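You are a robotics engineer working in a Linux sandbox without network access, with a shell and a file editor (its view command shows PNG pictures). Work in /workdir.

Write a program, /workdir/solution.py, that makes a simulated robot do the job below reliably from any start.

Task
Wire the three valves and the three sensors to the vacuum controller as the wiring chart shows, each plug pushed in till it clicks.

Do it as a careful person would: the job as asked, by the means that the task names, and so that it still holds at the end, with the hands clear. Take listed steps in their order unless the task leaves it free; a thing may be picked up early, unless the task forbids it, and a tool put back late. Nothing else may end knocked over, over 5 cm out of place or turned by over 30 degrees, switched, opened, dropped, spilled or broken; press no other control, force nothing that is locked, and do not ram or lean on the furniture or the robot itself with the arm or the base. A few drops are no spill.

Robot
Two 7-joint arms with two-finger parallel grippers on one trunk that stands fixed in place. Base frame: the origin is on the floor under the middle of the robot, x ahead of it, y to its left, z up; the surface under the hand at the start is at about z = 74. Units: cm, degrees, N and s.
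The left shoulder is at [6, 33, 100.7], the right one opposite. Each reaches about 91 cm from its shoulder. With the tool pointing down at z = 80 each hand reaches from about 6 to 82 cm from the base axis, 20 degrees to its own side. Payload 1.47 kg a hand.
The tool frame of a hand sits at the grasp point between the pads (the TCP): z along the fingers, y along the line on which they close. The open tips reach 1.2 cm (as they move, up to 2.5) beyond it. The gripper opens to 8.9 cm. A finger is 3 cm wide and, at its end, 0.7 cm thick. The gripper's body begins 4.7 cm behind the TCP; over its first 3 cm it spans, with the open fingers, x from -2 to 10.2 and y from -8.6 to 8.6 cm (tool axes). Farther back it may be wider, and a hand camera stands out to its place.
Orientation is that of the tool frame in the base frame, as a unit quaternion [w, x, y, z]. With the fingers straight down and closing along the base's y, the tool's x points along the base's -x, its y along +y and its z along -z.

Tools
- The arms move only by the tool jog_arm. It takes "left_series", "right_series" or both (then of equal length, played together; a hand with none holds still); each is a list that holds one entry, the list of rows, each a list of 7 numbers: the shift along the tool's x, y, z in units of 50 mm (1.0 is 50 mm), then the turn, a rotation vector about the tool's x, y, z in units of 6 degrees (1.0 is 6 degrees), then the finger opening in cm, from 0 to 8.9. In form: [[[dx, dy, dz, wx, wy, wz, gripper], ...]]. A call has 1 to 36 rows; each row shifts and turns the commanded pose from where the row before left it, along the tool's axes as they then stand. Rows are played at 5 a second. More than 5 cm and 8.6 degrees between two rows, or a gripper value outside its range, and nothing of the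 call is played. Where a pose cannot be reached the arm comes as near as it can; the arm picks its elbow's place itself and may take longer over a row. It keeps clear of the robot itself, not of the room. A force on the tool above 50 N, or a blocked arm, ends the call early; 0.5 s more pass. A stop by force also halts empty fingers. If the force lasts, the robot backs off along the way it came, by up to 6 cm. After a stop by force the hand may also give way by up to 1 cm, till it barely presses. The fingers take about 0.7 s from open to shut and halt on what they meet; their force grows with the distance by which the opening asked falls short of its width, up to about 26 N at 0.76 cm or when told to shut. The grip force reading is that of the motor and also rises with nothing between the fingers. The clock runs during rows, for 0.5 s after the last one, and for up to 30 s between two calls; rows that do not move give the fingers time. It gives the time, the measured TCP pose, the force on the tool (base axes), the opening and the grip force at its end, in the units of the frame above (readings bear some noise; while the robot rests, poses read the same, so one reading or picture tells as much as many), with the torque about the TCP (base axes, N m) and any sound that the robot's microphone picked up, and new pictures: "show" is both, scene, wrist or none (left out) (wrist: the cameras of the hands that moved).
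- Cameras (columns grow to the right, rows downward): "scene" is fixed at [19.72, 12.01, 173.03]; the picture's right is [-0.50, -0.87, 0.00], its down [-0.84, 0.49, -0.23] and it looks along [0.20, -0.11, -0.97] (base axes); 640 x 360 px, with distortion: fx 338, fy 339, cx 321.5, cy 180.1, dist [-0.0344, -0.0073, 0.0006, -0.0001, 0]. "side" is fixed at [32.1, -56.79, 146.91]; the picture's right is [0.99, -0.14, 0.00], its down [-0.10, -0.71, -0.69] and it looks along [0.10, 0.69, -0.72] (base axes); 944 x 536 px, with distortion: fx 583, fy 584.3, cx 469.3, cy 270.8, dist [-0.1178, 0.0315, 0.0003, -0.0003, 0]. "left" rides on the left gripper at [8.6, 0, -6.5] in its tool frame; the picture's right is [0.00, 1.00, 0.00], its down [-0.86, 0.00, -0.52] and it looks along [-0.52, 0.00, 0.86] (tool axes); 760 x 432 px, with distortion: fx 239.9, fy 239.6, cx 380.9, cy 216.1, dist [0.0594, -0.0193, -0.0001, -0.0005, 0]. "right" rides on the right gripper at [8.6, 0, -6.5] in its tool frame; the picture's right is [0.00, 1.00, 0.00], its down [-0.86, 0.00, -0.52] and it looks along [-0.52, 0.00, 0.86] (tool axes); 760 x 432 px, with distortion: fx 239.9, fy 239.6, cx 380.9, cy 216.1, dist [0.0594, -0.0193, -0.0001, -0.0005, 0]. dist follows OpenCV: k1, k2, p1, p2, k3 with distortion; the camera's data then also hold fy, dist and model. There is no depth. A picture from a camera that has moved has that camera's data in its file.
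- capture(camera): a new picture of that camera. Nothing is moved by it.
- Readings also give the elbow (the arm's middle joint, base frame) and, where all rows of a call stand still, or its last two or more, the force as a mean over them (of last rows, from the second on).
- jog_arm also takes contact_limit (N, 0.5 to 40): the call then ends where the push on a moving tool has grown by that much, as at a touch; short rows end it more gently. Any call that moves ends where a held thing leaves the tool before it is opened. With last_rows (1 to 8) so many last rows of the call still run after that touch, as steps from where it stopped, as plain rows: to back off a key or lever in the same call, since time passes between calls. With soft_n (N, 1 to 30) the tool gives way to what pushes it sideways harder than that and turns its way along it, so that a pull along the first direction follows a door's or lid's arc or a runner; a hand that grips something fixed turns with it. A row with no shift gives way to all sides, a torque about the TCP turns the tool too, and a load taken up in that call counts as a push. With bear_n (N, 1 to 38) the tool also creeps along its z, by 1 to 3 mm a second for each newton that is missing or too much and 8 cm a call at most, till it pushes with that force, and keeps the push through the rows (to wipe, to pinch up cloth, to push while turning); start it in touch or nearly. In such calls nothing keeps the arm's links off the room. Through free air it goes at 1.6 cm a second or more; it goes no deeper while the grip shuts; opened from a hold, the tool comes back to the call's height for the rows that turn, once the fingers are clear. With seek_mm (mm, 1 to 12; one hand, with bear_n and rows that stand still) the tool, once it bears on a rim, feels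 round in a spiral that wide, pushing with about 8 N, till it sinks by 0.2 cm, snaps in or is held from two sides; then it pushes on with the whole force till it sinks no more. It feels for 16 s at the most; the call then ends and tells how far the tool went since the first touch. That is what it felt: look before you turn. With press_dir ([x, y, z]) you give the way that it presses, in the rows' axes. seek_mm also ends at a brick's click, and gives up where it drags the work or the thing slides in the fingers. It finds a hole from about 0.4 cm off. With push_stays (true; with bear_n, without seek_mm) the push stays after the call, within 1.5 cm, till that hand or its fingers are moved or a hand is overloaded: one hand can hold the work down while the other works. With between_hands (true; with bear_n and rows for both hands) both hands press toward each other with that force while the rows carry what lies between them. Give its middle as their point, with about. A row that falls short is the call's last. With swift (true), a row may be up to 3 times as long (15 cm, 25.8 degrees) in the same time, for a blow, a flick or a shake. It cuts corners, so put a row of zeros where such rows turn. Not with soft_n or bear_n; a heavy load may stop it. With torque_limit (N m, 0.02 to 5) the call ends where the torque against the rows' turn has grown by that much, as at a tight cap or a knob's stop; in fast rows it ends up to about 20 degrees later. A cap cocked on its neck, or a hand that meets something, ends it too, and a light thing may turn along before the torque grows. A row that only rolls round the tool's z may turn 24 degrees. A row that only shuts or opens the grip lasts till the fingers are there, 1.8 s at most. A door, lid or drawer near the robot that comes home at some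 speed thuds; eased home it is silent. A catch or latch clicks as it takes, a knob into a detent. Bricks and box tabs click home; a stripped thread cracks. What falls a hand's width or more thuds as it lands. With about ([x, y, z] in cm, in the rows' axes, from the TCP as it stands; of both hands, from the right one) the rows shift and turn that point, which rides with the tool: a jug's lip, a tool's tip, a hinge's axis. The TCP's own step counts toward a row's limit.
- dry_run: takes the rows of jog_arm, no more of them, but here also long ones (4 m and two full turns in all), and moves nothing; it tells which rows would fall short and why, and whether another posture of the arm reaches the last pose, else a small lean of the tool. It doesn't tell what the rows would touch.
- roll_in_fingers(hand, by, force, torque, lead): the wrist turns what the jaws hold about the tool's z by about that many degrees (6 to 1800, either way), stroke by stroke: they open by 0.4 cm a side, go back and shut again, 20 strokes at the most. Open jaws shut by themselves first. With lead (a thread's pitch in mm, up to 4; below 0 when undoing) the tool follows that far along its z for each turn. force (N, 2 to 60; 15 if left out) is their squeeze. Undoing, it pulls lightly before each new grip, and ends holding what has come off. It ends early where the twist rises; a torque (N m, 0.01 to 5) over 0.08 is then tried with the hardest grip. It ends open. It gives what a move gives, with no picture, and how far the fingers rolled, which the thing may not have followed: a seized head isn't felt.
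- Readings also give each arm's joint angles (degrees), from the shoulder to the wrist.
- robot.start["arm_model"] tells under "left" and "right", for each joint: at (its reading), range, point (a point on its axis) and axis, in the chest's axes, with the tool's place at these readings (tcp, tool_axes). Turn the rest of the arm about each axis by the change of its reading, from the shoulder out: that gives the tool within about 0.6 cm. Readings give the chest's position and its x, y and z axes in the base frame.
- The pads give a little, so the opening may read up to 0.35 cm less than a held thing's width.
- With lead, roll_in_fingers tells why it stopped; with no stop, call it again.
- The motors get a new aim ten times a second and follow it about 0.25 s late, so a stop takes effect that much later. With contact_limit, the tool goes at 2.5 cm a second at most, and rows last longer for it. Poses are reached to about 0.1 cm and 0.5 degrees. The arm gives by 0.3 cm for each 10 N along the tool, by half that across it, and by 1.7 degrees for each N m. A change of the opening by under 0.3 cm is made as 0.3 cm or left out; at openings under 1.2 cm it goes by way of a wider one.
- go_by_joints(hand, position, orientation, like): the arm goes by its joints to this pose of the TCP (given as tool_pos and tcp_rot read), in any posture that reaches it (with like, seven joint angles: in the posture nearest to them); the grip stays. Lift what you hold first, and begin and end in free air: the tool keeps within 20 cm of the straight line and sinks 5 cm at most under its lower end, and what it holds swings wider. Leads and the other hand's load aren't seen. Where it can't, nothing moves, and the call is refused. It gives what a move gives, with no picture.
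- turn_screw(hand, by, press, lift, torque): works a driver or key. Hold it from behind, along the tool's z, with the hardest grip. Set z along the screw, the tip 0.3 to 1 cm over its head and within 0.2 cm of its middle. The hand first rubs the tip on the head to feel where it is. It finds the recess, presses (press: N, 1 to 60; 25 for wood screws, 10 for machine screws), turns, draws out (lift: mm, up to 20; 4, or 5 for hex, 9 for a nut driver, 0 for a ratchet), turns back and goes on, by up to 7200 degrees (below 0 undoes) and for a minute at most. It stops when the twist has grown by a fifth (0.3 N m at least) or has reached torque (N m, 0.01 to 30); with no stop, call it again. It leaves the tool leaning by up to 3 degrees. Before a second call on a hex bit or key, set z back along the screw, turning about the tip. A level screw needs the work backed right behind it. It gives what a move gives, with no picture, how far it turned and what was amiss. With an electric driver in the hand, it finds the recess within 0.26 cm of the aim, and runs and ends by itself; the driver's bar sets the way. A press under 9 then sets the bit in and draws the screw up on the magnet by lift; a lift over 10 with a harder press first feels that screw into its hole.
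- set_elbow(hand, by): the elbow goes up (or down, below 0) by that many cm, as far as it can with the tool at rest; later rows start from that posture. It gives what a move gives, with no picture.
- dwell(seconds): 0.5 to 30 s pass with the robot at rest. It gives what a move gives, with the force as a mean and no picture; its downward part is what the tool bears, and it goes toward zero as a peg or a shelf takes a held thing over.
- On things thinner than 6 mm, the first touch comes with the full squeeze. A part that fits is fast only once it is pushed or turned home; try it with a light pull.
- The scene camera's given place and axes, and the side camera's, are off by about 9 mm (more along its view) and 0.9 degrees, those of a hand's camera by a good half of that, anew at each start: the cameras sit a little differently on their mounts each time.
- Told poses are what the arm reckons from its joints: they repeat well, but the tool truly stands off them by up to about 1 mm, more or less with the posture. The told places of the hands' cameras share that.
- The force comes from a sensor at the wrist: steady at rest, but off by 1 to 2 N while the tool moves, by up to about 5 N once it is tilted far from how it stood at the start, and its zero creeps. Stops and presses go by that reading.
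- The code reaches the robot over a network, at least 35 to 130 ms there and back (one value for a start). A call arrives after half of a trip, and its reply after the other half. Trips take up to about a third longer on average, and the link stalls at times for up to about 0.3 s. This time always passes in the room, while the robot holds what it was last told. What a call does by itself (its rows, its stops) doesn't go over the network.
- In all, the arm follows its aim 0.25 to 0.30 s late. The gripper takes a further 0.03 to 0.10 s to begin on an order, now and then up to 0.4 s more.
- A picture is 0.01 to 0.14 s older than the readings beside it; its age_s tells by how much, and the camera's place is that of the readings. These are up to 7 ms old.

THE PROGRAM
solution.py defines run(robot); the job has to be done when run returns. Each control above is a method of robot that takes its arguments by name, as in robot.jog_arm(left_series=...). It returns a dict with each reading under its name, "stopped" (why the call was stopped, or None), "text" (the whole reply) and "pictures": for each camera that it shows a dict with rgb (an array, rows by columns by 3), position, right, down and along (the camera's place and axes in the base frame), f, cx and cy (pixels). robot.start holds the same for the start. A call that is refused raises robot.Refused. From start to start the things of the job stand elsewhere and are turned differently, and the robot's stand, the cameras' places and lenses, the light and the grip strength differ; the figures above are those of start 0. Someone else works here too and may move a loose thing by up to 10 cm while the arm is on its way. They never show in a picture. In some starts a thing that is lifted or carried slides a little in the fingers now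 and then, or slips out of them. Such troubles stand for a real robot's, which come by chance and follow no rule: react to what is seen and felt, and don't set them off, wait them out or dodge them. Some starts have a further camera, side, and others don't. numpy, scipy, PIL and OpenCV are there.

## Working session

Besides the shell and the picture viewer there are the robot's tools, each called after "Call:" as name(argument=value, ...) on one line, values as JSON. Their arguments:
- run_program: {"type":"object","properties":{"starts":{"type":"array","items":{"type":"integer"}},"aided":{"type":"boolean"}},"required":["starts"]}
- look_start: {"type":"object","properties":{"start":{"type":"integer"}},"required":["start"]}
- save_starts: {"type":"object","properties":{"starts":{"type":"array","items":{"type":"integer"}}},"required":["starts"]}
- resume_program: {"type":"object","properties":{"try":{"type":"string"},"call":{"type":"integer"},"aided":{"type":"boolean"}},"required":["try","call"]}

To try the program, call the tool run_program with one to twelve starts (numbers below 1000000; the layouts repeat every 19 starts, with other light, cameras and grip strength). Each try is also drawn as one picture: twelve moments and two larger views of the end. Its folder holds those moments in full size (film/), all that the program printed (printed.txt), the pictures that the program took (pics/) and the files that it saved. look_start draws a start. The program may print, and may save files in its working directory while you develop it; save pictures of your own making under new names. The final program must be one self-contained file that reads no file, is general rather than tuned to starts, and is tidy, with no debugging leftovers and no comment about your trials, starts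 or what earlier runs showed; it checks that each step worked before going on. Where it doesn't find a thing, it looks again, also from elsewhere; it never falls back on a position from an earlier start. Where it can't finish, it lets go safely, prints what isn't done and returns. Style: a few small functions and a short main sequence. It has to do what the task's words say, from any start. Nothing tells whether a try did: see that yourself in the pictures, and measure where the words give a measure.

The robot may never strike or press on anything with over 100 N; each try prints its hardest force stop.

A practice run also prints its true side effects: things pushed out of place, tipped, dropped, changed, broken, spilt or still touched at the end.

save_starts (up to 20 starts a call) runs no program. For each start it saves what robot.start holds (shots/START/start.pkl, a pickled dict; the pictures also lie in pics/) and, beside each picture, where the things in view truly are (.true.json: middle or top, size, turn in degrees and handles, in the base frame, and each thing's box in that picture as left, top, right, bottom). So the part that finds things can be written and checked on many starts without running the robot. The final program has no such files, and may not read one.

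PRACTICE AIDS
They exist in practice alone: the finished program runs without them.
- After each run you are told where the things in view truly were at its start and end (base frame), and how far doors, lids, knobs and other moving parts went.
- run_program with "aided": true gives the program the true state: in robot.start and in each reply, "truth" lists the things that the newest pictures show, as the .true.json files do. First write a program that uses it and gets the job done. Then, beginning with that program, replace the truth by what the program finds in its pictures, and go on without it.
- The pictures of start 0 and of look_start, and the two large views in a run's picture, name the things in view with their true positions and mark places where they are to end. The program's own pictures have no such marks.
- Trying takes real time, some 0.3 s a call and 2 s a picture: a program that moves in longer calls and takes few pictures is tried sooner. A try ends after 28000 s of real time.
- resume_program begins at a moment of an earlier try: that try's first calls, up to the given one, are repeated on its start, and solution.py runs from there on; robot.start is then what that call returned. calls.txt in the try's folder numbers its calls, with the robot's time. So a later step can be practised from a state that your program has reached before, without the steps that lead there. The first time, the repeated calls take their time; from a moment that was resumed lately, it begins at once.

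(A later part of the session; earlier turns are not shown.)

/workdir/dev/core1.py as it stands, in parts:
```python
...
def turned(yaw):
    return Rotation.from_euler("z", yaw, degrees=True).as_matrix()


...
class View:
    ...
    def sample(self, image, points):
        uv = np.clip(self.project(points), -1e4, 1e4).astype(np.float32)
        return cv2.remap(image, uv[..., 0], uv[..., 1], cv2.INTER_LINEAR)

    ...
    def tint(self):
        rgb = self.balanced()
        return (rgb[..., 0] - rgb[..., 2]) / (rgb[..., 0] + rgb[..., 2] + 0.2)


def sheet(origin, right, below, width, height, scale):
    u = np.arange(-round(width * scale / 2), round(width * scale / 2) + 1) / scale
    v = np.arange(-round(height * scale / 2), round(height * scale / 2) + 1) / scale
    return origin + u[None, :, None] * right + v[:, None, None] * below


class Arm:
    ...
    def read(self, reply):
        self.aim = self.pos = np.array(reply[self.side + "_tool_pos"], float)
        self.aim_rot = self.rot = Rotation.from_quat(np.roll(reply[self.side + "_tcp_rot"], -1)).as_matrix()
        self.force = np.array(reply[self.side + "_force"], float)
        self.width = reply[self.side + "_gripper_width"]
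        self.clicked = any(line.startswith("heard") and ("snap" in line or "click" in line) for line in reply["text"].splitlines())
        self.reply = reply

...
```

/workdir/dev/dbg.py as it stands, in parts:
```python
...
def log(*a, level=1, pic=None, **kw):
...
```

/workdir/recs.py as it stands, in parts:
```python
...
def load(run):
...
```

```bash
cd /workdir && cat dev/core4.py; cat summ.py recs.py; ls; ls tries 2>/dev/null | tail -20
```

```text
GRASP_BACK, GRASP_UP, AJAR, CARRY = 0.9, 2.0, 2.2, 10.0
SURVEY_POSES = (-16.5, 13, 26), (-15, 5, 24), (-15, 21, 24), (-20, 13, 22), (-12, 9, 20), (-12, 18, 20)


class Station:
    """One hand, the colour of its leads (+1 orange, -1 blue) and the sockets as that hand measures them."""

    def __init__(self, robot, side, sign, filled):
        self.arm, self.sign, self.filled = Arm(robot, side), sign, filled
        self.pin = 1.0 if sign > 0 else 1.4

    def at(self, ahead, left, up):
        return self.centre + turned(self.yaw) @ [ahead, left, up - SOCKET_Z]

    def park(self):
        self.arm.move([*self.arm.pos[:2], max(self.arm.pos[2], 95)])
        self.arm.move([30, 42 * self.sign, 102], down(), OPEN)

    def locate(self):
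        arm, s = self.arm, self.sign
        arm.move([33, 4 + 6 * s, 100], down(0, -25), OPEN)
        score, self.centre, self.yaw = spot_rig(arm.look())
        shots = []
        for ahead, left, up, pitch in ((-9, 5, 12.5, -25), (-9, 17, 12.5, 0), (-4.2, 20.6, 6.5, 0), (-4.2, 13, 6.5, 0), (-4.2, 5.7, 6.5, 0)):
            arm.move(self.at(ahead, s * left, up), down(self.yaw, pitch))
            shots.append(dict(picture=arm.look().picture, pos=arm.pos, rot=arm.rot))
        q, self.sockets, seen, res = calibrate(shots[::-1], self.centre, self.yaw)
        arm.mount, self.centre, self.yaw = q[:6], q[6:9], q[9]
        self.bench, self.ahead = self.centre[2] - SOCKET_Z, heading(self.yaw)
        log('cal', q[:10], [len(x) for x in seen], res[22:].std())
        arm.move(self.at(-6, s * 5.7, 13))

    def survey(self, attempt, n, anchor=None, before=()):
        arm = self.arm
        ahead, left, up = SURVEY_POSES[attempt % len(SURVEY_POSES)]
        arm.move(self.at(ahead, left * self.sign, up), down(self.yaw), AJAR)
        view = arm.look()
        places = sheet(self.at(-16.5, 13 * self.sign, PLUG_R), -turned(self.yaw) @ Y, -self.ahead, 64, 32, 4)
        plugs = find_plugs(view, self.sign, places)[:n]
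        log('survey', len(plugs), n, [(p.place[:2], int(p.yaw)) for p in plugs], pic='survey')
        if len(plugs) < n:
            return view, None
        ends = plugs if anchor is None else [Plug(self.sockets[anchor] - PLUG_HALF * self.ahead, self.yaw)] + plugs
        costs = trace_costs(view, self.sign, ends, self.bench + 0.3)
        raw = costs.copy()
        costs -= 3 * np.array([[abreast(a, b) for b in ends] for a in ends])
        if anchor is not None:
            costs[0] += [4 * any(np.linalg.norm(p.place - b.place) < 0.3 and abs(wrapped(p.yaw - b.yaw)) < 6 for b in before) for p in ends]
        ranked = sorted((sum(costs[pair] for pair in pairs), pairs) for pairs in pairings(list(range(len(ends)))))
        other = [c for c, pairs in ranked if pairs[0] != ranked[0][1][0]]
        log('  pairs', ranked[0][1], np.array([raw[p] for p in ranked[0][1]]), 'margin', other[0] - ranked[0][0] if other else None)
        return view, [(ends[a], ends[b]) for a, b in ranked[0][1]]

    def plan(self, view, leads, links):
        """The plug to take next, its socket, its partner's socket and the side on which the partner lies."""
        def loop(link):
            a, b = self.sockets[list(link)] - 3.8 * self.ahead
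            t = np.linspace(0, 1, 30)[:, None]
            depth = 0.5 * np.sqrt(CORD ** 2 - 1.3 * np.sum((a - b) ** 2))
            return a + (b - a) * t * t * (3 - 2 * t) - 3.7 * depth * t * (1 - t) * self.ahead

        def cost(steps):
            total = 10 * min(clutter(view, p) for p in steps[0][0])
            for k, (lead, link) in enumerate(steps):
                inward = min(p.place[1] * self.sign for p in lead) - min(self.sockets[list(link), 1] * self.sign)
                total += (max(inward, -3 * inward) / 10) ** 2
                for p in (p for later, _ in steps[k + 1:] for p in later):
                    total += 2 * np.exp(-(np.linalg.norm((loop(link) - p.place + 0.9 * heading(p.yaw))[:, :2], axis=1).min() / 2.5) ** 2)
            return total

        lead, link = min((list(zip(a, b)) for a in permutations(leads) for b in permutations(links)), key=cost)[0]
        lead = sorted(lead, key=lambda p: -(p.place - 8 * heading(p.yaw))[1])
        k = min((0, 1), key=lambda k: lead[k].place[1] * self.sign + 40 * clutter(view, lead[k]))
        log('PLAN', k, link, [clutter(view, p) for p in lead])
        return lead[k], link[k], link[1 - k], np.sign(lead[1 - k].place[1] - lead[k].place[1])

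    def intrusion(self, spot, yaw):
        """How deep the fingers would run into the rig or the plugs that stand out of it."""
        hard = [self.at(-0.5, y, 0) for y in np.arange(-28.0, 28.1)]
        hard += [self.sockets[i] - d * self.ahead for i in self.filled for d in (1.5, 2.5, 3.5)]
        along, across, _ = abs((np.array(hard) - spot) @ turned(yaw)).T
        return max(0, np.minimum(2.4 - along, 3.35 - across).max())

    def rise(self):
        self.arm.set_grip(AJAR)
        self.arm.move([*self.arm.pos[:2], self.bench + 12], step=1.5)

    def pick(self, plug, attempt):
        arm = self.arm
        arm.move([plug.place[0] + 6, plug.place[1], self.bench + 12], down(self.yaw), AJAR)
        view = arm.look()
        near = find_plugs(view, self.sign, sheet(plug.place, -Y, -X, 3, 3, 6))
        log('hover', [(p.place[:2], round(p.yaw, 1), round(clutter(view, p), 3)) for p in near], pic='hover', plug=near[0] if near else None)
        if not near:
            return False
        plug = min(near, key=lambda p: np.linalg.norm(p.place - plug.place))
        along = heading(plug.yaw)
        spot = plug.place - GRASP_BACK * along + GRASP_UP * Z
        backs = np.arange(0, 7, 0.25)
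        blocked = np.array([self.intrusion(spot - b * along, plug.yaw) for b in backs])
        crowded = np.array([clutter(view, Plug(plug.place - b * along, plug.yaw)) for b in backs])
        hold = backs[(20 * blocked + backs).argmin()]
        entry = backs[(20 * blocked + 250 * crowded + backs + 100 * (backs < hold)).argmin()]
        covered = clutter(view, Plug(plug.place + 2.5 * along, plug.yaw)) > 0.02
        log('  entry', hold, entry, covered, blocked[:12:2], crowded[::3])
        arm.move(spot - entry * along + (CARRY - 2.6) * Z, down(plug.yaw))
        short = np.degrees(Rotation.from_matrix(arm.rot @ down(plug.yaw).T).magnitude())
        rot = arm.rot if short > 2 else down(plug.yaw)
        if short > 2:
            log('  SHORT', short)
        if short > 18:
            rot = down(plug.yaw + 180)
            arm.move(rot=down(self.yaw + 30 * self.sign))
            arm.move(spot - entry * along + (CARRY - 2.6) * Z, rot)
        arm.move(spot - entry * along + 4.5 * Z, rot)
        if not arm.move(spot - entry * along, step=0.4, contact_limit=4):
            log('  TOUCH at', arm.pos - spot + entry * along)
        if arm.pos[2] > spot[2] + 0.5:
            self.rise()
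            return False
        if entry > hold and not arm.move([*(spot - hold * along)[:2], arm.goal[2]], step=0.4, contact_limit=5):
            log('  SLIDE stopped at', arm.pos - spot)
        arm.set_grip(0.0)
        self.drop, self.source = arm.pos[2] - plug.place[2], (arm.pos, rot)
        log('grasp', arm.pos - spot, arm.width, arm.force)
        if hold > 0.5 or short > 18:
            d = next(d for d in range(12) if not self.intrusion(spot - d * self.ahead, plug.yaw)) + 1.5
            turn = np.clip(self.yaw - plug.yaw, -50, 50) * (short > 18)
            ok = arm.move(arm.pos + 0.2 * Z - d * self.ahead - 4 * along * (short > 18), turned(turn) @ rot, step=0.25, contact_limit=3.5)
            log('  FETCH', d, turn, ok, arm.width)
            self.rise()
            return False
        if not 1.1 < arm.width < 1.45:
            log('  BADWIDTH')
            self.rise()
            return False
        if entry > hold or covered:
            if not arm.move(arm.pos + 0.4 * Z - max(entry - hold, 2.5) * along, step=0.3, contact_limit=3.5):
                log('  WITHDRAW STOPPED', arm.force)
        if not self.carry([*arm.pos[:2], self.bench + CARRY]):
            log('  LIFT STOPPED', arm.pos[2], arm.force, arm.width)
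        return arm.width > 1.0

    def carry(self, pos, rot=None):
        """Take the held plug along gently; False if it snags or is lost."""
        return self.arm.move(pos, rot, step=0.6, contact_limit=5) and self.arm.width > 1.0

    def put_back(self):
        arm, (pos, rot) = self.arm, self.source
        log('  PUTBACK', arm.width)
        if arm.width > 1.0:
            self.carry([*arm.pos[:2], self.bench + CARRY])
            self.carry([*pos[:2], self.bench + CARRY], rot)
            self.carry([*arm.pos[:2], pos[2] + 0.3])
        self.rise()

    def in_hand(self):
        """How far the held plug sits ahead of its usual place between the fingers."""
        arm = self.arm
        view = arm.look()
        points = sheet(arm.pos + arm.rot @ [-1, 0, self.drop - 0.6], -arm.rot @ X, arm.rot @ Y, 8, 0.3, 50)
        line = view.sample(plug_maps(view, self.sign)[0], points).mean(0) > 0.5
        labels, _ = ndi.label(line)
        run = np.nonzero(labels == np.bincount(labels[line]).argmax())[0] if line.any() else np.array([0])
        rear, front = run[0] / 50 - 3, run[-1] / 50 - 3
        log('inhand', round(rear, 2), round(front, 2), arm.width, pic='hand', drop=self.drop, arm=arm)
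        return (rear + front) / 2 - 0.65 if 2.4 < front - rear < 3.6 else 0.0

    def press(self, home, zero, shallow):
        """Push toward home in short steps that give way to side forces and tilt; True at the click."""
        arm, straight, peak = self.arm, down(self.yaw), 0
        for _ in range(30):
            force = arm.force - zero
            push, gap = -force @ self.ahead, (home - arm.pos) @ self.ahead
            peak = max(peak, push)
            if push > (18 if gap > shallow else 36) or gap < -0.5:
                break
            tilt = Rotation.from_matrix(arm.rot @ straight.T).as_rotvec()
            shift = (0.25 + max(0, gap - self.pin - 0.15) * (push < 1.5)) * self.ahead + 0.035 * (force + push * self.ahead) + 0.04 * (push > 1.5) * Z
            moved = arm.move(arm.aim + shift, Rotation.from_rotvec(-0.7 * tilt).as_matrix() @ arm.aim_rot, loaded=True)
            log('     p', arm.pos - home, arm.force - zero, np.degrees(Rotation.from_matrix(arm.rot @ straight.T).as_rotvec()), arm.width, arm.clicked, level=2)
            if arm.clicked or not moved:
                break
        clicked = arm.clicked
        log('  press', clicked, arm.pos - home, arm.force - zero, 'peak', peak)
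        arm.move(arm.pos, straight)
        return clicked or arm.clicked

    def insert(self, index, swing=0):
        arm, ahead = self.arm, self.ahead
        home = self.sockets[index] + self.drop * Z - (GRASP_BACK + PLUG_HALF) * ahead
        before = home - (self.pin + 1.2) * ahead
        above = [*before[:2], self.bench + CARRY]
        if swing:
            self.carry(above, down(self.yaw + swing))
        if not (self.carry(above, down(self.yaw)) and self.carry(before)):
            log('  CARRY STOPPED', arm.pos - before, arm.force, arm.width)
            self.put_back()
            return False
        home = home - self.in_hand() * ahead
        start = home - (self.pin + 0.4) * ahead
        for _ in range(3):
            arm.move(start)
            if np.linalg.norm((start - arm.pos)[1:]) < 0.06:
                break
        log('  aligned', start - arm.pos, np.degrees(Rotation.from_matrix(arm.rot @ down(self.yaw).T).as_rotvec()), arm.force)
        zero, shallow = arm.force, self.pin - 0.3
        ok = self.press(home, zero, shallow)
        if not ok and (home - arm.pos) @ ahead > shallow:
            arm.look()
            log('  MISS', arm.pos - home, arm.force, pic='fail', arm=arm)
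            arm.move(start)
            found = not arm.move(arm.aim, arm.aim_rot, rest=8, bear_n=9, press_dir=[-1, 0, 0], seek_mm=6)
            log('  SEEK', arm.pos - home, arm.force, np.degrees(Rotation.from_matrix(arm.rot @ down(self.yaw).T).as_rotvec()), arm.clicked, arm.reply['stopped'])
            ok = arm.clicked or found and self.press(home, zero, shallow + 0.2)
        if not ok and (home - arm.pos) @ ahead < shallow:
            arm.look()
            log('  SHOVE', arm.pos - home, arm.force, pic='fail', arm=arm)
            behind = self.sockets[index] + (self.drop - 0.5) * Z - (2 * PLUG_HALF + 1.5) * ahead
            arm.set_grip(AJAR)
            arm.move(behind - self.pin * ahead)
            arm.set_grip(0.0)
            log('   behind', arm.width, arm.force)
            ok = self.press(behind, zero, self.pin + 1)
            self.drop -= 0.5
        if not ok:
            self.carry(before)
            self.put_back()
        else:
            self.rise()
            self.filled.append(index)
        log('INSERT', index, ok, socket=self.sockets[index])
        return ok

    def wire(self, links):
        links = list(links)
        while links:
            for attempt in range(6):
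                view, leads = self.survey(attempt, 2 * len(links))
                if leads:
                    plug, first, second, side = self.plan(view, leads, links)
                    if self.pick(plug, attempt) and self.insert(first, (70 if side == self.sign else 30) * side):
                        break
            else:
                return log('FAIL first')
            before = [p for lead in leads for p in lead]
            for attempt in range(6):
                view, leads = self.survey(attempt, 2 * len(links) - 1, first, before)
                if leads:
                    log('SECOND', first, (leads[0][1].place - self.sockets[first])[:2] * [1, side], int(leads[0][1].yaw * side), int(side * self.sign))
                if leads and self.pick(leads[0][1], attempt) and self.insert(second):
                    break
            else:
                return log('FAIL second')
            links.remove(tuple(sorted((first, second))))


def run(robot):
    log_start(robot)
    filled = []
    stations = Station(robot, "left", 1, filled), Station(robot, "right", -1, filled)
    for s in stations:
        s.park()
    for s, links in zip(stations, ([(0, 4), (1, 3), (2, 5)], [(7, 9), (6, 10), (8, 11)])):
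        s.locate()
        s.wire(links)
        s.arm.move(s.at(-12, 13 * s.sign, 22), down(s.yaw), OPEN); s.arm.look(); log('end', pic='end')
        s.park()
import sys,glob,re
run=sys.argv[1]
for d in sorted(glob.glob('/workdir/runs/%s_start*'%run),key=lambda d:int(d.split('start')[-1])):
    try: L=[l for l in open(d+'/log.txt') if not l.startswith('#')]
    except FileNotFoundError: continue
    ok=sum('INSERT' in l and 'True' in l for l in L)
    peaks=[float(l.split('peak')[1]) for l in L if 'peak' in l]
    sec=[re.sub(r'\s+',' ',l.split('SECOND')[1].strip()) for l in L if 'SECOND' in l]
    print('==',d.split('/')[-1],'ok',ok,'calls',L[-1].split()[0],'peak',max(peaks or [0]), '| '+' | '.join(re.sub(r'(\d\.\d)\d',r'\1',x) for x in sec) if '-s' in sys.argv else '')
    for l in L:
        if re.search(r'FAIL|STOPPED|SHORT|LOST|TOUCH|SLIDE|FETCH|BADW|PUTBACK|MISS|SEEK|SHOVE|press False|hover \(\)|WARN',l): print('  ',re.sub(r'\s+',' ',l.strip())[:130])
        m=re.search(r'survey (\d) (\d)',l)
        if m and m.group(1)!=m.group(2): print('  ',l.strip()[:32])
        m=re.search(r'margin ([\d.]+)',l)
        if m and float(m.group(1))<3: print('  ',l.strip()[:100])
import sys, pickle, cv2, numpy as np
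def load(run):
    out=[]
    with open('/workdir/runs/%s/recs.pkl'%run,'rb') as f:
        while True:
            try: r=pickle.load(f)
            except EOFError: break
            r['pic']['rgb']=cv2.imdecode(r['jpg'],1)[:,:,::-1]
            out.append(r)
    return out
if __name__=='__main__':
    # recs.py run cols scale [crop] names...
    run,cols,sc=sys.argv[1],int(sys.argv[2]),float(sys.argv[3])
    R=load(run); keys=sys.argv[4:]
    crop=None
    if keys and keys[0].startswith('crop'):
        crop=[int(x) for x in keys[0][5:].split(',')]; keys=keys[1:]
    ims=[]
    for r in R:
        if any((k.isdigit() and int(r['name'][:3])==int(k)) or (not k.isdigit() and k in r['name']) for k in keys):
            im=r['pic']['rgb'][:,:,::-1]
            if crop: im=im[crop[1]:crop[3],crop[0]:crop[2]]
            im=cv2.resize(np.ascontiguousarray(im),None,fx=sc,fy=sc,interpolation=cv2.INTER_AREA if sc<1 else cv2.INTER_CUBIC)
            cv2.putText(im,r['name'],(5,15),0,.5,(0,255,255),1); ims.append(im)
    while len(ims)%cols: ims.append(np.zeros_like(ims[0]))
    cv2.imwrite('/workdir/v/z.png',np.vstack([np.hstack(ims[i:i+cols]) for i in range(0,len(ims),cols)]))
build.sh
cal.pkl
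det.pkl
dev
geo.py
lay.py
mont.py
montage.py
pics
recs.py
runs
shots
solution.py
start0
summ.py
t_cal.py
t_cal2.py
t_chart.py
t_chart0.py
t_det.py
t_det2.py
t_pl.py
v
```

```bash
cd /workdir && python3 summ.py 012 -s | cut -c1-220 | head -70; cat t_det2.py; ls runs | tail -30
```

```text
== 012_start0 ok 12 calls 354 peak 22.0 | 4 [-9.7 9.1] 48 1 | 5 [-7.2 8.5] 38 1 | 3 [-12.6 10.4] 61 1 | 6 [-4.7 6.6] 21 1 | 7 [-13.2 9.4] 70 1 | 8 [-10.1 12.0] 52 1
== 012_start4 ok 10 calls 537 peak 20.1 | 4 [-9.3 9.6] 47 1 | 5 [-10.3 9.2] 52 1 | 3 [-10.3 12.5] 55 1 | 3 [-12.0 9.7] -117 1 | 3 [-10.5 13.1] 57 1 | 3 [-4.0 10.3] -188 1 | 3 [-6.6 10.6] 3 1 | 3 [-1.5 10.5] 1 1 | 8 [-10.
   47 [004_survey] survey 4 5 (([35
   156 SLIDE stopped at [-2.3 -3.57 0.14]
   157 BADWIDTH
   163 [020_hover] hover ()
   170 TOUCH at [ 0.07 -0.01 0.19]
   173 WITHDRAW STOPPED [ 1.2 -0.2 -0.3]
   174 LIFT STOPPED 82.06 [ 3.8 0.1 -2.4] 1.28
   191 press False [ 0.25 -0.34 0.06] [-2.3 -0.3 -0.3] peak 19.40
   193 [024_fail] SHOVE [ 0.23 -0.36 0.05] [-3.1 -0.9 -0.4] TRUE [-1.09 0.2 1.38] yaw 45.0 tilt 175
   202 press False [ 0.52 0.11 -0. ] [0.2 0.3 0. ] peak 0
   204 PUTBACK 0.00
   213 TOUCH at [ 0.03 -0.09 0.21]
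   230 press False [ 0.64 -0.04 0.38] [-14.7 1.1 -0.4] peak 14.70
   232 [028_fail] SHOVE [ 0.63 -0.03 0.43] [-3.3 0.3 0.4] TRUE [-0.89 0.06 1.29] yaw 105.0 tilt 179
   241 press False [ 0.57 -0.08 0.16] [2.3 0.3 1. ] peak 0
   243 PUTBACK 0.00
   252 TOUCH at [ 0.09 -0.02 0.21]
   254 BADWIDTH
   263 TOUCH at [ 0.02 -0.09 0.15]
   306 TOUCH at [-0.01 0.05 0.27]
   307 SLIDE stopped at [-3.54 -1.16 0.26]
   308 BADWIDTH
   368 TOUCH at [0.05 0.04 0.73]
   377 TOUCH at [ 0.04 -0.09 0.57]
   414 BADWIDTH
   426 WITHDRAW STOPPED [ 2.1 -2. 0.5]
   427 LIFT STOPPED 83.30 [ 2.9 -2.4 -1.6] 1.37
   428 CARRY STOPPED [-6.37 -7.13 3.68] [ 1.2 -3.4 -1.1] 1.37
   428 PUTBACK 1.37
   440 TOUCH at [0.16 0.04 0.24]
   442 BADWIDTH
   451 TOUCH at [ 0.07 -0.02 0.81]
   464 LIFT STOPPED 83.63 [ 3.1 0.9 -1.9] 1.24
   488 SLIDE stopped at [-5.24 -2.59 0.06]
   489 BADWIDTH
   498 TOUCH at [-0.04 0.02 0.69]
   508 SLIDE stopped at [-4.97 -2.61 -0.06]
   509 BADWIDTH
   520 BADWIDTH
   531 BADWIDTH
   535 [071_survey] survey 1 2 (([ 
   535 FAIL first
== 012_start6 ok 12 calls 400 peak 28.4 | 4 [-5.3 6.7] 26 1 | 5 [-13.2 10.0] 72 1 | 3 [-11.4 10.8] 71 1 | 3 [-7.7 11.2] 47 1 | 7 [-7.7 8.8] 43 1 | 8 [-11.4 8.9] 53 1 | 6 [-8.7 9.0] 47 1
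   155 WITHDRAW STOPPED [2.7 1.5 0.4]
   156 LIFT STOPPED 82.32 [ 2.9 2. -1.6] 1.20
   179 press False [ 0.39 0.02 -0.21] [14.6 1.9 1.4] peak 28.40
   181 [019_fail] SHOVE [ 0.36 0.03 -0.24] [-6.2 1.1 4.7] TRUE [ 0.23 -0.03 0.96] yaw 96.0 tilt 70
   189 press False [ 0.53 -0.1 -0.76] [20. -0.1 -4.1] peak 0
   191 PUTBACK 0.07
== 012_start8 ok 12 calls 365 peak 23.2 | 3 [-6.6 8.1] 35 1 | 5 [-5.7 7.2 ] 26 1 | 4 [-14.2 13.8] 68 1 | 4 [-11.4 17.4] 64 1 | 7 [-10.4 8.3] 50 1 | 6 [-5.3 7.1] 25 1 | 8 [-14.2 9.5] 72 1
   159 WITHDRAW STOPPED [3.2 0.2 0. ]
   160 LIFT STOPPED 81.70 [ 4.4 0.2 -1.8] 1.21
   162 CARRY STOPPED [-0.01 -0.01 2.01] [ 0.4 -0.5 -0.5] 0.71
   162 PUTBACK 0.71
== 012_start11 ok 7 calls 275 peak 20.4 | 3 [-7.8 8.1] 37 1 | 5 [-5.9 7.4] 29 1 | 4 [-15.2 12.7] 77 1 | 6 [-12.4 9.5] 68 1 | 6 [-10.1 13.7] 64 1 | 6 [-8.1 17.3] 65 1 | 6 [-5.8 21.0] 64 1 | 6 [-4.9 21.7] 65 1
   225 BADWIDTH
   236 BADWIDTH
   247 BADWIDTH
   251 [029_survey] survey 3 5 (([ 
   260 BADWIDTH
   270 SLIDE stopped at [-0.46 0.85 -0.07]
   271 BADWIDTH
   273 FAIL second
== 012_start16 ok 12 calls 434 peak 22.0 | 3 [-8.8 8.7] 44 1 | 5 [-6.0 7.6] 37 1 | 4 [-13.0 14.9] 70 1 | 4 [-12.1 17.7] 73 1 | 4 [-11.1 19.5] 79 1 | 8 [-9.0 8.5] 48 1 | 6 [-8.4 8.7] 43 1 | 9 [-3.2 1.9] 49 1 | 9 [-2.6 -0.
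   155 BADWIDTH
   166 BADWIDTH
   321 SLIDE stopped at [-2.34 -0.46 -0. ]
   322 BADWIDTH
import pickle,numpy as np
np.set_printoptions(precision=2, suppress=True, linewidth=250)
R=pickle.load(open('det.pkl','rb'))
for w in ((1,1,.3),(2,.6,.5),(2,1,.5),(3,1,.5)):
    tr,fa=[],[]
    for run,name,sign,centre,places,F,T,n in R:
        if not len(places): continue
        S=w[0]*F[0]-w[1]*F[1]+w[2]*F[2]-w[0]+1; best=S.max(0); arg=S.argmax(0)
        best[(places-centre)[:,0]>-1.8]=0
        C=np.array([t['centre'] for t in T]).reshape(-1,3); used=set()
        for _ in range(10):
            i=best.argmax()
            if best[i]<=0: break
            d=np.linalg.norm((C-places[i])[:,:2],axis=1) if len(C) else np.array([9])
            rec=(round(float(best[i]),2),run[2:],name[:3],(places[i]-centre)[:2],F[:,arg[i],i],arg[i]*10-180)
            if d.min()<1.1 and C[d.argmin(),2]<76.5 and d.argmin() not in used: tr.append(rec); used.add(d.argmin())
            elif sign>0 or len(T)==6 or F[0,arg[i],i]<0.93: fa.append(rec)
            best[np.linalg.norm(places-places[i],axis=1)<1.1]=0
            a=np.radians(arg[i]*10-180); D=places-places[i]; u=D[:,0]*np.cos(a)+D[:,1]*np.sin(a); v=-D[:,0]*np.sin(a)+D[:,1]*np.cos(a)
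            best[(abs(u+1.2)<3.3)&(abs(v)<0.9)]=0
        for k,t in enumerate(T):
            if k not in used and t['centre'][2]<76.5 and w[0]==3: print('missed',run,name,t['centre']-centre,t['tilt'])
    tr.sort(key=lambda r:r[0]); fa.sort(key=lambda r:-r[0])
    print(w,len(tr),'true low',[r[0] for r in tr[:10]],'false high',[r[0] for r in fa[:10]])
    if w==(2,1,.5):
        for r in tr[:7]+fa[:7]: print('   ',*r)
002_start0
003_start0
004_start0
005_start0
006_start11
006_start12
006_start15
006_start16
006_start4
006_start6
006_start7
006_start8
007_start0
007_start12
008_start0
009_start0
010_start0
011_start0
011_start12
011_start4
012_start0
012_start11
012_start16
012_start4
012_start6
012_start8
```

```bash
cd /workdir && python3 recs.py 012_start8 3 0.6 survey end && echo ok
```

```text
ok
```

View /workdir/v/z.png

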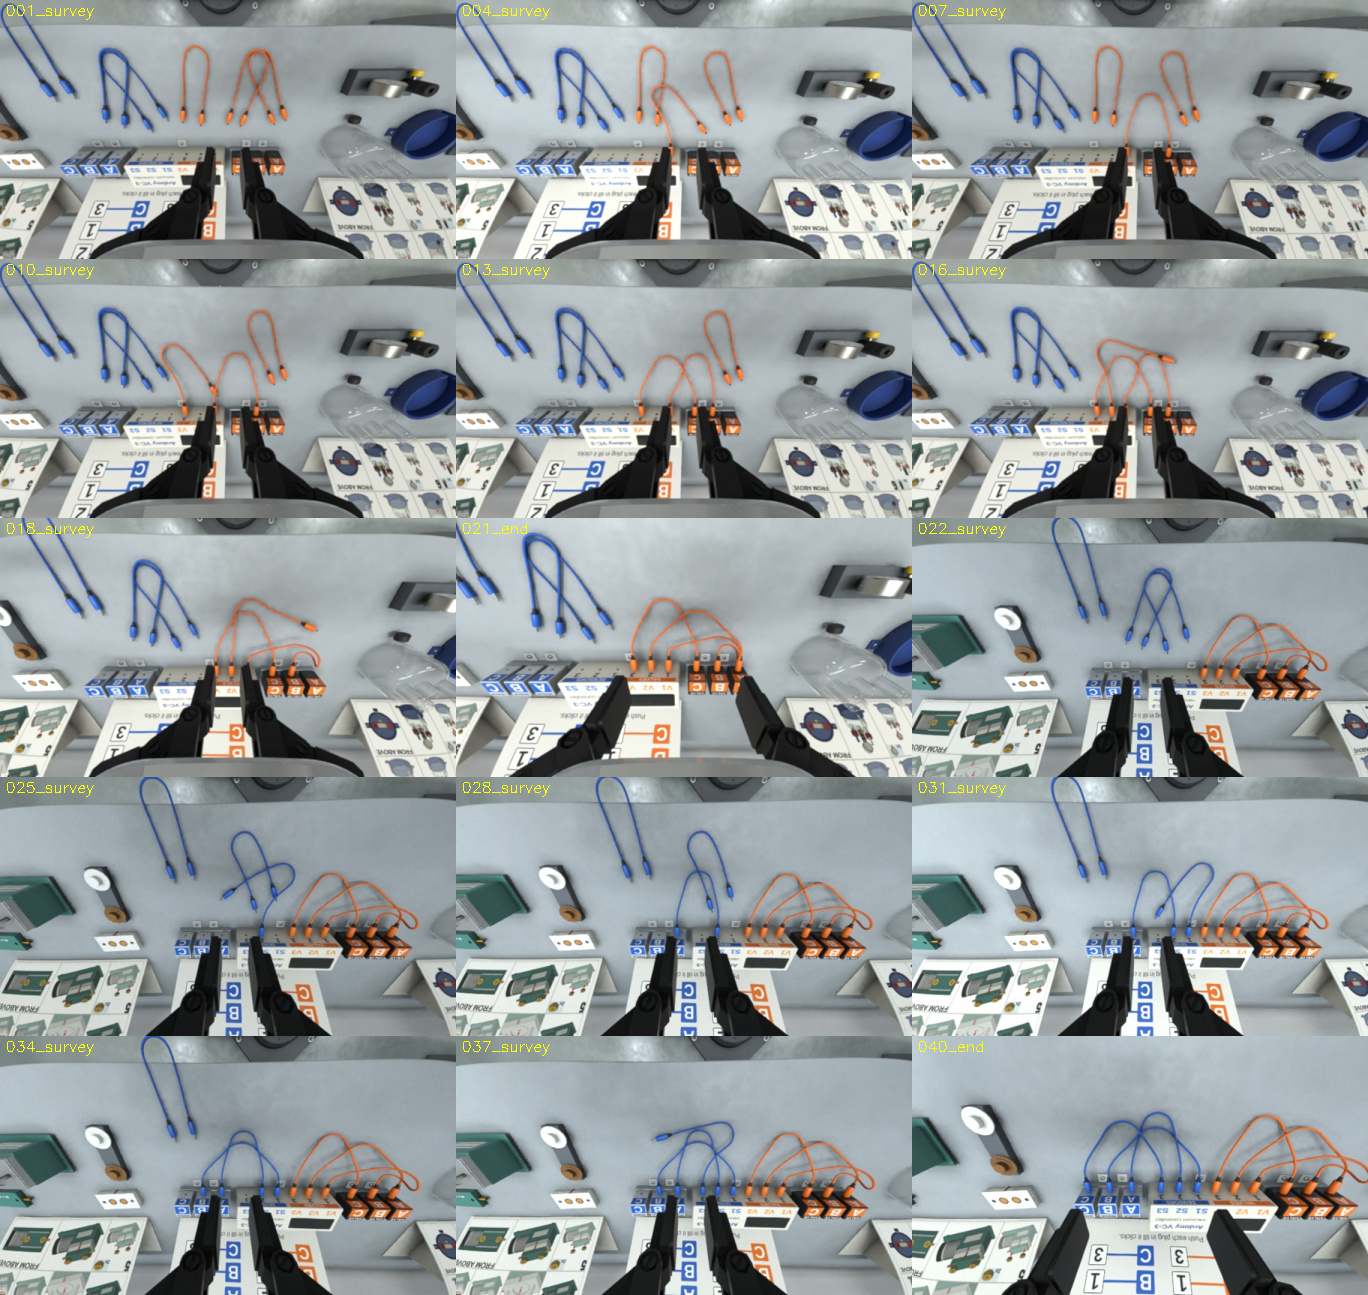

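```bash
cd /workdir && cat t_chart.py; grep -h "cal " runs/012_*/log.txt runs/011_*/log.txt | cut -c1-150; grep -h "pairs" runs/012_start{0,6,8,16}/log.txt | awk '{$1="";print}' | cut -c1-110 | head -60
```

```text
import pickle,numpy as np
np.set_printoptions(precision=2, suppress=True, linewidth=250)
exec(''.join(open('/workdir/dev/%s.py'%i).read() for i in ('core1','core2','core3','chart')))
G=[];out=[]
def log(*a,dbg=None,**k):
    if dbg: G.append(np.hstack([cv2.resize(x.astype(np.uint8)*255,(60,40)) for x in (dbg[0]+dbg[1]+[np.zeros((5,5))]*6)[:6]]))
    else: out.append('%s %.2f'%(a[3],a[4]))
ims=[]
for s in (4,6,7,8,11,12,15,16):
    D=pickle.load(open('runs/006_start%d/log.pkl'%s,'rb'))
    c=D['left_chart']; v=View(c['pic'])
    centre=np.array(c['pos'])+[2,-6,-17]
    pts=sheet(centre+[20,0,10],-Y,-turned(0)@[0.3,0,0.954],84,40,10)
    ims.append(v.sample(c['pic']['rgb'],pts)[:,:,::-1])
    out.clear()
    print(s,[read_chart(v,sg,pts) for sg in (1,-1)],*out)
g=np.vstack([np.hstack(G[i:i+4]) for i in range(0,16,4)])
a=np.hstack([cv2.resize(i,(360,216)) for i in ims[:4]])
cv2.imwrite('v/z.png',np.vstack([a,np.dstack([g]*3)]))
print(c['pos'])
   16 cal [-0.45  0.3   0.26 -0.53 -0.09 -0.2  53.29  5.84 77.54  0.13] (7 6 5 7 12) 0.20
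  184 cal [ 0.39 -0.03  0.24 -0.96  0.01  0.15 53.28  6.09 77.59 -0.01] (5 4 5 4 6) 0.33
   16 cal [-0.05 -0.15  0.13 -0.19 -0.05 -0.41 48.19  0.97 77.54  0.  ] (7 6 6 7 12) 0.23
  187 cal [-0.29  0.26 -0.47  0.06 -0.21 -0.17 48.16  1.05 77.57 -0.05] (5 4 6 4 6) 0.21
   16 cal [ 0.24 -0.21 -0.68 -0.34 -0.57  0.14 48.2  -3.96 77.58  0.05] (8 6 5 5 12) 0.38
  207 cal [-0.46 -0.1   0.2   0.65  0.04 -0.02 48.07 -3.98 77.57  0.09] (5 4 5 4 6) 0.51
   16 cal [-0.32  0.11  0.27  0.24 -0.13 -0.29 48.21 -9.1  77.59  0.09] (7 6 5 7 12) 0.25
  298 cal [-0.12 -0.14 -0.28  0.37  0.37 -0.38 48.25 -8.96 77.55 -0.16] (6 4 5 4 6) 0.30
   16 cal [ 0.32  0.18 -0.63  0.36  0.68  0.56 53.2   6.03 77.6   0.09] (7 6 5 6 12) 0.22
  234 cal [-0.52 -0.29 -0.51  0.26  0.01 -0.65 53.13  6.06 77.48  0.15] (5 4 5 4 6) 0.21
   16 cal [-0.02  0.26 -0.9   0.39  0.13 -0.38 53.17 -9.02 77.54  0.03] (7 6 5 6 12) 0.35
  204 cal [-0.43 -0.66  0.34  0.31 -0.93  0.08 53.16 -9.06 77.5   0.  ] (5 4 5 4 6) 0.24
   16 cal [-0.39  0.24  0.29 -0.71 -0.17 -0.06 53.23  5.9  77.57 -0.09] (7 6 5 7 12) 0.43
  210 cal [ 0.37 -0.07  0.23 -0.99  0.03  0.13 53.27  6.09 77.57  0.05] (5 4 6 4 6) 0.62
   16 cal [-0.3   0.78  0.44  0.72  0.47  0.25 53.31  1.04 77.52  0.08] (6 6 6 6 12) 0.14
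  183 cal [ 0.09  0.48 -0.92 -0.42  0.1  -0.24 53.24  1.03 77.56  0.05] (5 4 5 4 6) 0.17
   16 cal [-0.34  0.09  0.29  0.18 -0.11 -0.36 48.25 -9.11 77.58  0.16] (7 6 5 7 12) 0.26
  181 cal [-0.14 -0.09 -0.29  0.58  0.35 -0.47 48.2  -8.95 77.56 -0.01] (6 4 5 4 6) 0.29
 pairs ((0 1) (2 4) (3 5)) [2.91 3.3 2.95] margin 7.85
 pairs ((0 2) (1 5) (3 4)) [3.23 3.06 2.87] margin 30.71
 pairs ((0 1) (2 3)) [2.87 2.94] margin 50.19
 pairs ((0 3) (1 2)) [3.3 2.9] margin 50.80
 pairs ((0 1)) [2.82] margin None
 pairs ((0 1)) [2.97] margin None
 pairs ((0 3) (1 5) (2 4)) [2.86 3.38 2.84] margin 49.76
 pairs ((0 4) (1 2) (3 5)) [3.06 3.03 2.82] margin 50.91
 pairs ((0 3) (1 2)) [2.88 2.93] margin 50.19
 pairs ((0 1) (2 3)) [2.61 2.78] margin 51.61
 pairs ((0 1)) [2.85] margin None
 pairs ((0 1)) [2.53] margin None
 pairs ((0 4) (1 2) (3 5)) [2.78 2.92 3.66] margin 49.56
 pairs ((0 3) (1 2) (4 5)) [3.21 2.99 2.89] margin 46.80
 pairs ((0 3) (1 2)) [2.74 2.91] margin 50.35
 pairs ((0 3) (1 2)) [2.77 2.95] margin 47.28
 pairs ((0 1)) [2.87] margin None
 pairs ((0 1)) [2.94] margin None
 pairs ((0 1)) [2.43] margin None
 pairs ((0 3) (1 2) (4 5)) [3.16 3.08 3.25] margin 49.58
 pairs ((0 3) (1 2) (4 5)) [3.04 3.17 3.21] margin 50.75
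 pairs ((0 1) (2 3)) [2.99 3.18] margin 49.82
 pairs ((0 1) (2 3)) [2.71 3.16] margin 51.13
 pairs ((0 1)) [2.98] margin None
 pairs ((0 1)) [3.1] margin None
 pairs ((0 1) (2 5) (3 4)) [2.84 2.95 2.95] margin 50.21
 pairs ((0 4) (1 5) (2 3)) [3.03 2.93 3.05] margin 47.05
 pairs ((0 1) (2 3)) [2.94 2.96] margin 50.09
 pairs ((0 3) (1 2)) [2.87 3.09] margin 51.04
 pairs ((0 1)) [3.26] margin None
 pairs ((0 1)) [4.39] margin None
 pairs ((0 1)) [2.15] margin None
 pairs ((0 1) (2 4) (3 5)) [4.1 3.11 2.96] margin 48.80
 pairs ((0 3) (1 2) (4 5)) [2.77 2.85 2.86] margin 9.44
 pairs ((0 1) (2 3)) [4.12 3.22] margin 45.66
 pairs ((0 3) (1 2)) [3.26 4.45] margin 49.29
 pairs ((0 1)) [2.96] margin None
 pairs ((0 1)) [2.52] margin None
 pairs ((0 4) (1 3) (2 5)) [2.86 3.13 2.85] margin 28.65
 pairs ((0 2) (1 3) (4 5)) [2.72 2.85 2.78] margin 20.75
 pairs ((0 2) (1 3)) [3.1 2.9] margin 50.00
 pairs ((0 3) (1 2)) [3.08 2.83] margin 51.10
 pairs ((0 1)) [2.89] margin None
 pairs ((0 1)) [4.17] margin None
 pairs ((0 1)) [2.34] margin None
 pairs ((0 1)) [3.06] margin None
 pairs ((0 3) (1 5) (2 4)) [3.11 3.22 3.68] margin 46.21
 pairs ((0 2) (1 4) (3 5)) [4.15 3.18 3.58] margin 46.27
 pairs ((0 1) (2 3)) [ 3.74 25. ] margin 24.26
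 pairs ((0 3) (1 2)) [ 4.08 25. ] margin 24.92
 pairs ((0 1)) [25.] margin None
 pairs ((0 1)) [5.31] margin None
 pairs ((0 1)) [3.92] margin None
 pairs ((0 1)) [25.] margin None
 pairs ((0 1)) [5.27] margin None
 pairs ((0 1)) [3.35] margin None
 pairs ((0 1)) [3.17] margin None
 pairs ((0 1)) [2.84] margin None
```

```bash
cd /workdir && grep -h "inhand" runs/012_*/log.txt | cut -c20-130 | head -40; grep -h -A14 aligned runs/012_start0/log.txt | head -44 | cut -c1-150
```

```text
hand -0.76 2.30 1.28 TRUE [-0.84  0.11  2.09] yaw 90.0 tilt 90
hand -0.84 2.40 1.28 TRUE [-0.77  0.02  2.04] yaw 90.0 tilt 91
hand -0.84 2.22 1.28 TRUE [-0.77  0.09  1.95] yaw 90.0 tilt 90
hand -0.98 2.20 1.25 TRUE [-0.68  0.09  1.95] yaw 90.0 tilt 90
hand -0.88 2.16 1.28 TRUE [-0.79  0.08  2.11] yaw 90.0 tilt 90
hand -0.58 2.62 1.28 TRUE [-0.98  0.11  1.89] yaw 90.0 tilt 90
hand -0.78 2.18 1.28 TRUE [-1.02 -0.04  2.01] yaw 90.0 tilt 90
hand -0.84 2.12 1.28 TRUE [-0.86 -0.01  2.09] yaw 90.0 tilt 89
hand -0.90 2.04 1.28 TRUE [-0.85 -0.03  2.06] yaw 90.0 tilt 90
hand -0.70 2.30 1.25 TRUE [-1.1  -0.05  2.02] yaw 90.0 tilt 90
hand -0.88 2.06 1.28
hand -0.94 2.06 1.25
hand -1.04 2.00 1.29 TRUE [-0.71  0.02  2.09] yaw 90.0 tilt 90
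hand -0.78 2.44 1.25 TRUE [-0.83  0.02  2.01] yaw 90.0 tilt 90
hand -0.98 2.08 1.29 TRUE [-0.77  0.05  2.04] yaw 90.0 tilt 90
hand -0.88 2.62 1.25 TRUE [-0.89  0.01  1.9 ] yaw 89.0 tilt 95
hand -0.86 2.22 1.29 TRUE [-0.86  0.01  2.02] yaw 90.0 tilt 90
hand -0.58 2.62 1.29 TRUE [-1.18  0.    2.13] yaw 90.0 tilt 90
hand -0.90 1.98 1.29 TRUE [-0.96 -0.01  1.94] yaw 90.0 tilt 90
hand -0.98 2.06 1.28 TRUE [-0.74  0.02  2.03] yaw 90.0 tilt 89
hand -0.70 2.58 1.24 TRUE [-0.92  0.03  1.99] yaw 90.0 tilt 91
hand -0.98 2.10 1.28 TRUE [-0.72  0.04  2.08] yaw 90.0 tilt 90
hand -1.06 2.10 1.24 TRUE [-0.69  0.01  2.04] yaw 90.0 tilt 90
hand -0.98 2.10 1.28 TRUE [-0.84 -0.03  2.02] yaw 90.0 tilt 90
hand -0.86 2.34 1.28 TRUE [-0.87 -0.04  2.04] yaw 90.0 tilt 90
hand -0.88 1.94 1.28
hand -0.90 2.04 1.24
hand -0.76 2.12 1.28 TRUE [-1.06  0.05  2.04] yaw 90.0 tilt 90
hand -0.84 2.12 1.24 TRUE [-1.07  0.01  2.04] yaw 90.0 tilt 90
hand -0.82 2.16 1.24 TRUE [-1.17  0.05  2.44] yaw -90.0 tilt 90
hand -0.74 2.16 1.28 TRUE [-1.22 -0.01  2.14] yaw -90.0 tilt 90
hand -0.92 2.16 1.28 TRUE [-0.76  0.14  2.  ] yaw 90.0 tilt 90
hand -0.88 2.36 1.24 TRUE [-0.87  0.05  2.12] yaw 91.0 tilt 89
hand -0.78 2.34 1.28 TRUE [-0.86  0.12  1.99] yaw 90.0 tilt 90
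hand -0.82 2.36 1.24 TRUE [-0.92  0.11  2.07] yaw 90.0 tilt 90
hand -0.86 2.16 1.28 TRUE [-0.91  0.13  2.08] yaw 90.0 tilt 90
hand -1.54 5.00 1.28 TRUE [-2.32  0.12  1.77] yaw 85.0 tilt 123
hand 0.16 4.44 1.28 TRUE [-2.08  0.09  1.94] yaw 93.0 tilt 107
hand -0.94 2.76 1.24 TRUE [-0.84  0.04  2.08] yaw 92.0 tilt 98
hand -0.82 2.02 1.28
   31   aligned [-0.01 -0.    0.04] [-0.23  0.46  0.1 ] [ 0.1 -0.3 -0.3]
#  32      p [-0.97  0.01 -0.05] [-0.6  0.9  0.4] [ 0.34  0.23 -0.36] 1.33 False
#  33      p [-0.86  0.02 -0.07] [-2.9  0.6 -0.3] [0.11 0.   0.21] 1.33 False
#  34      p [-0.74 -0.02 -0.05] [-5.9  1.1  1. ] [0.23 0.23 0.21] 1.28 False
#  35      p [-0.61  0.04 -0.05] [-9.6  2.2  3.2] [ 0.11  0.34 -0.36] 1.28 False
#  36      p [-0.6   0.04 -0.05] [-9.8  0.5 -0.2] [-0.23  0.34 -0.01] 1.28 False
#  37      p [-0.49  0.03 -0.02] [-13.5   0.8   1.8] [-0.23  0.46 -0.13] 1.28 False
#  38      p [-0.26  0.01 -0.06] [-13.4  -0.2  -0.4] [ 0.23  0.   -0.01] 1.28 False
#  39       > heard: snap
#  39      p [-0.08  0.03 -0.04] [-14.1  -0.3  -0.3] [ 0.23  0.11 -0.01] 1.28 True
   39   press True [-0.08  0.03 -0.04] [-14.1  -0.3  -0.3] peak 13.50
   42 INSERT 4 True
#  44    plug score 1.25 [41.03 11.07 74.64] -30.00
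#  44    plug score 1.23 [43.5  20.82 74.64] 50.00
#  44    plug score 1.22 [39.73 29.06 74.64] -20.00
--
   55   aligned [ 0.05 -0.02  0.  ] [-0.23  0.11  0.33] [ 0.  -0.3  0. ]
#  56      p [-0.86  0.05  0.04] [-0.8  0.7  0.3] [-0.11  0.11 -0.13] 1.28 False
#  57      p [-0.72  0.03  0.03] [-2.8  0.7  0.7] [-0.11  0.23 -0.13] 1.28 False
#  58      p [-0.62  0.01  0.05] [-5.4 -0.8  0. ] [0.11 0.   0.21] 1.28 False
#  59      p [-0.48  0.02  0.05] [-8.2 -0.4  1.7] [0.11 0.46 0.1 ] 1.28 False
#  60      p [-0.41  0.02  0.04] [-10.6   0.1   0.9] [0.11 0.23 0.1 ] 1.28 False
#  61      p [-0.2   0.02  0.06] [-10.8   0.4  -0.4] [0.11 0.34 0.1 ] 1.28 False
#  62       > heard: snap
#  62      p [0.03 0.03 0.04] [-10.9   1.1  -1. ] [ 0.23  0.34 -0.47] 1.28 True
   62   press True [0.03 0.03 0.04] [-10.9   1.1  -1. ] peak 10.80
   65 INSERT 0 True
#  67    plug score 1.25 [41.03 11.07 74.64] -30.00
#  67    plug score 1.23 [39.03  7.56 74.64] -30.00
#  67    plug score 1.21 [39.73 29.06 74.64] -20.00
#  67    plug score 1.21 [40.97 33.57 74.64] -20.00
--
   79   aligned [-0.02  0.05 -0.01] [ 0.11 -0.34 -0.13] [-0.6 -0.4  0.3]
#  80      p [-0.93  0.05  0.02] [-1.6  1.3  1.3] [-0.23 -0.23  0.33] 1.28 False
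#  81      p [-0.83  0.07  0.1 ] [-3.5  0.6 -0.8] [ 0.11  0.57 -0.24] 1.28 False
#  82      p [-0.72  0.06  0.09] [-6.8  1.3  0. ] [-0.    0.46  0.21] 1.28 False
#  83      p [-0.63  0.08  0.09] [-9.   1.5  0.9] [-0.11 -0.   -0.13] 1.28 False
#  84      p [-0.58  0.08  0.07] [-12.2   1.1   0.3] [-0.11  0.34 -0.36] 1.28 False
#  85      p [-0.51  0.07  0.06] [-15.8   2.1   1.7] [ 0.11  0.23 -0.13] 1.28 False
#  86       > heard: snap
#  86      p [-0.21  0.06  0.09] [-13.2   0.6  -0.5] [ 0.11  0.23 -0.01] 1.28 True
   86   press True [-0.21  0.06  0.09] [-13.2   0.6  -0.5] peak 15.80
   89 INSERT 5 True
#  91    plug score 1.22 [40.97 33.57 74.64] -20.00
```

```bash
cd /workdir && cat > t_c2.py <<'E'
import pickle,numpy as np
exec(''.join(open('/workdir/dev/%s.py'%i).read() for i in ('core1','core2','core3','chart')))
ims=[]
for s in (4,11):
    D=pickle.load(open('runs/006_start%d/log.pkl'%s,'rb'))
    c=D['left_chart']; v=View(c['pic'])
    centre=np.array(c['pos'])+[2,-6,-17]
    pts=sheet(centre+[20,0,10],-Y,-turned(0)@[0.3,0,0.954],84,40,10)
    t=v.sample(v.tint(),pts)
    a=v.sample(c['pic']['rgb'],pts)[:,:,::-1][:,150:700]
    b=(np.dstack([t<-0.15,abs(t)>0.25,t>0.15])*255).astype(np.uint8)[:,150:700]
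    ims.append(np.hstack([a,b]))
cv2.imwrite('v/z.png',np.vstack(ims))
E
python3 t_c2.py
```

```text
(no output)
```

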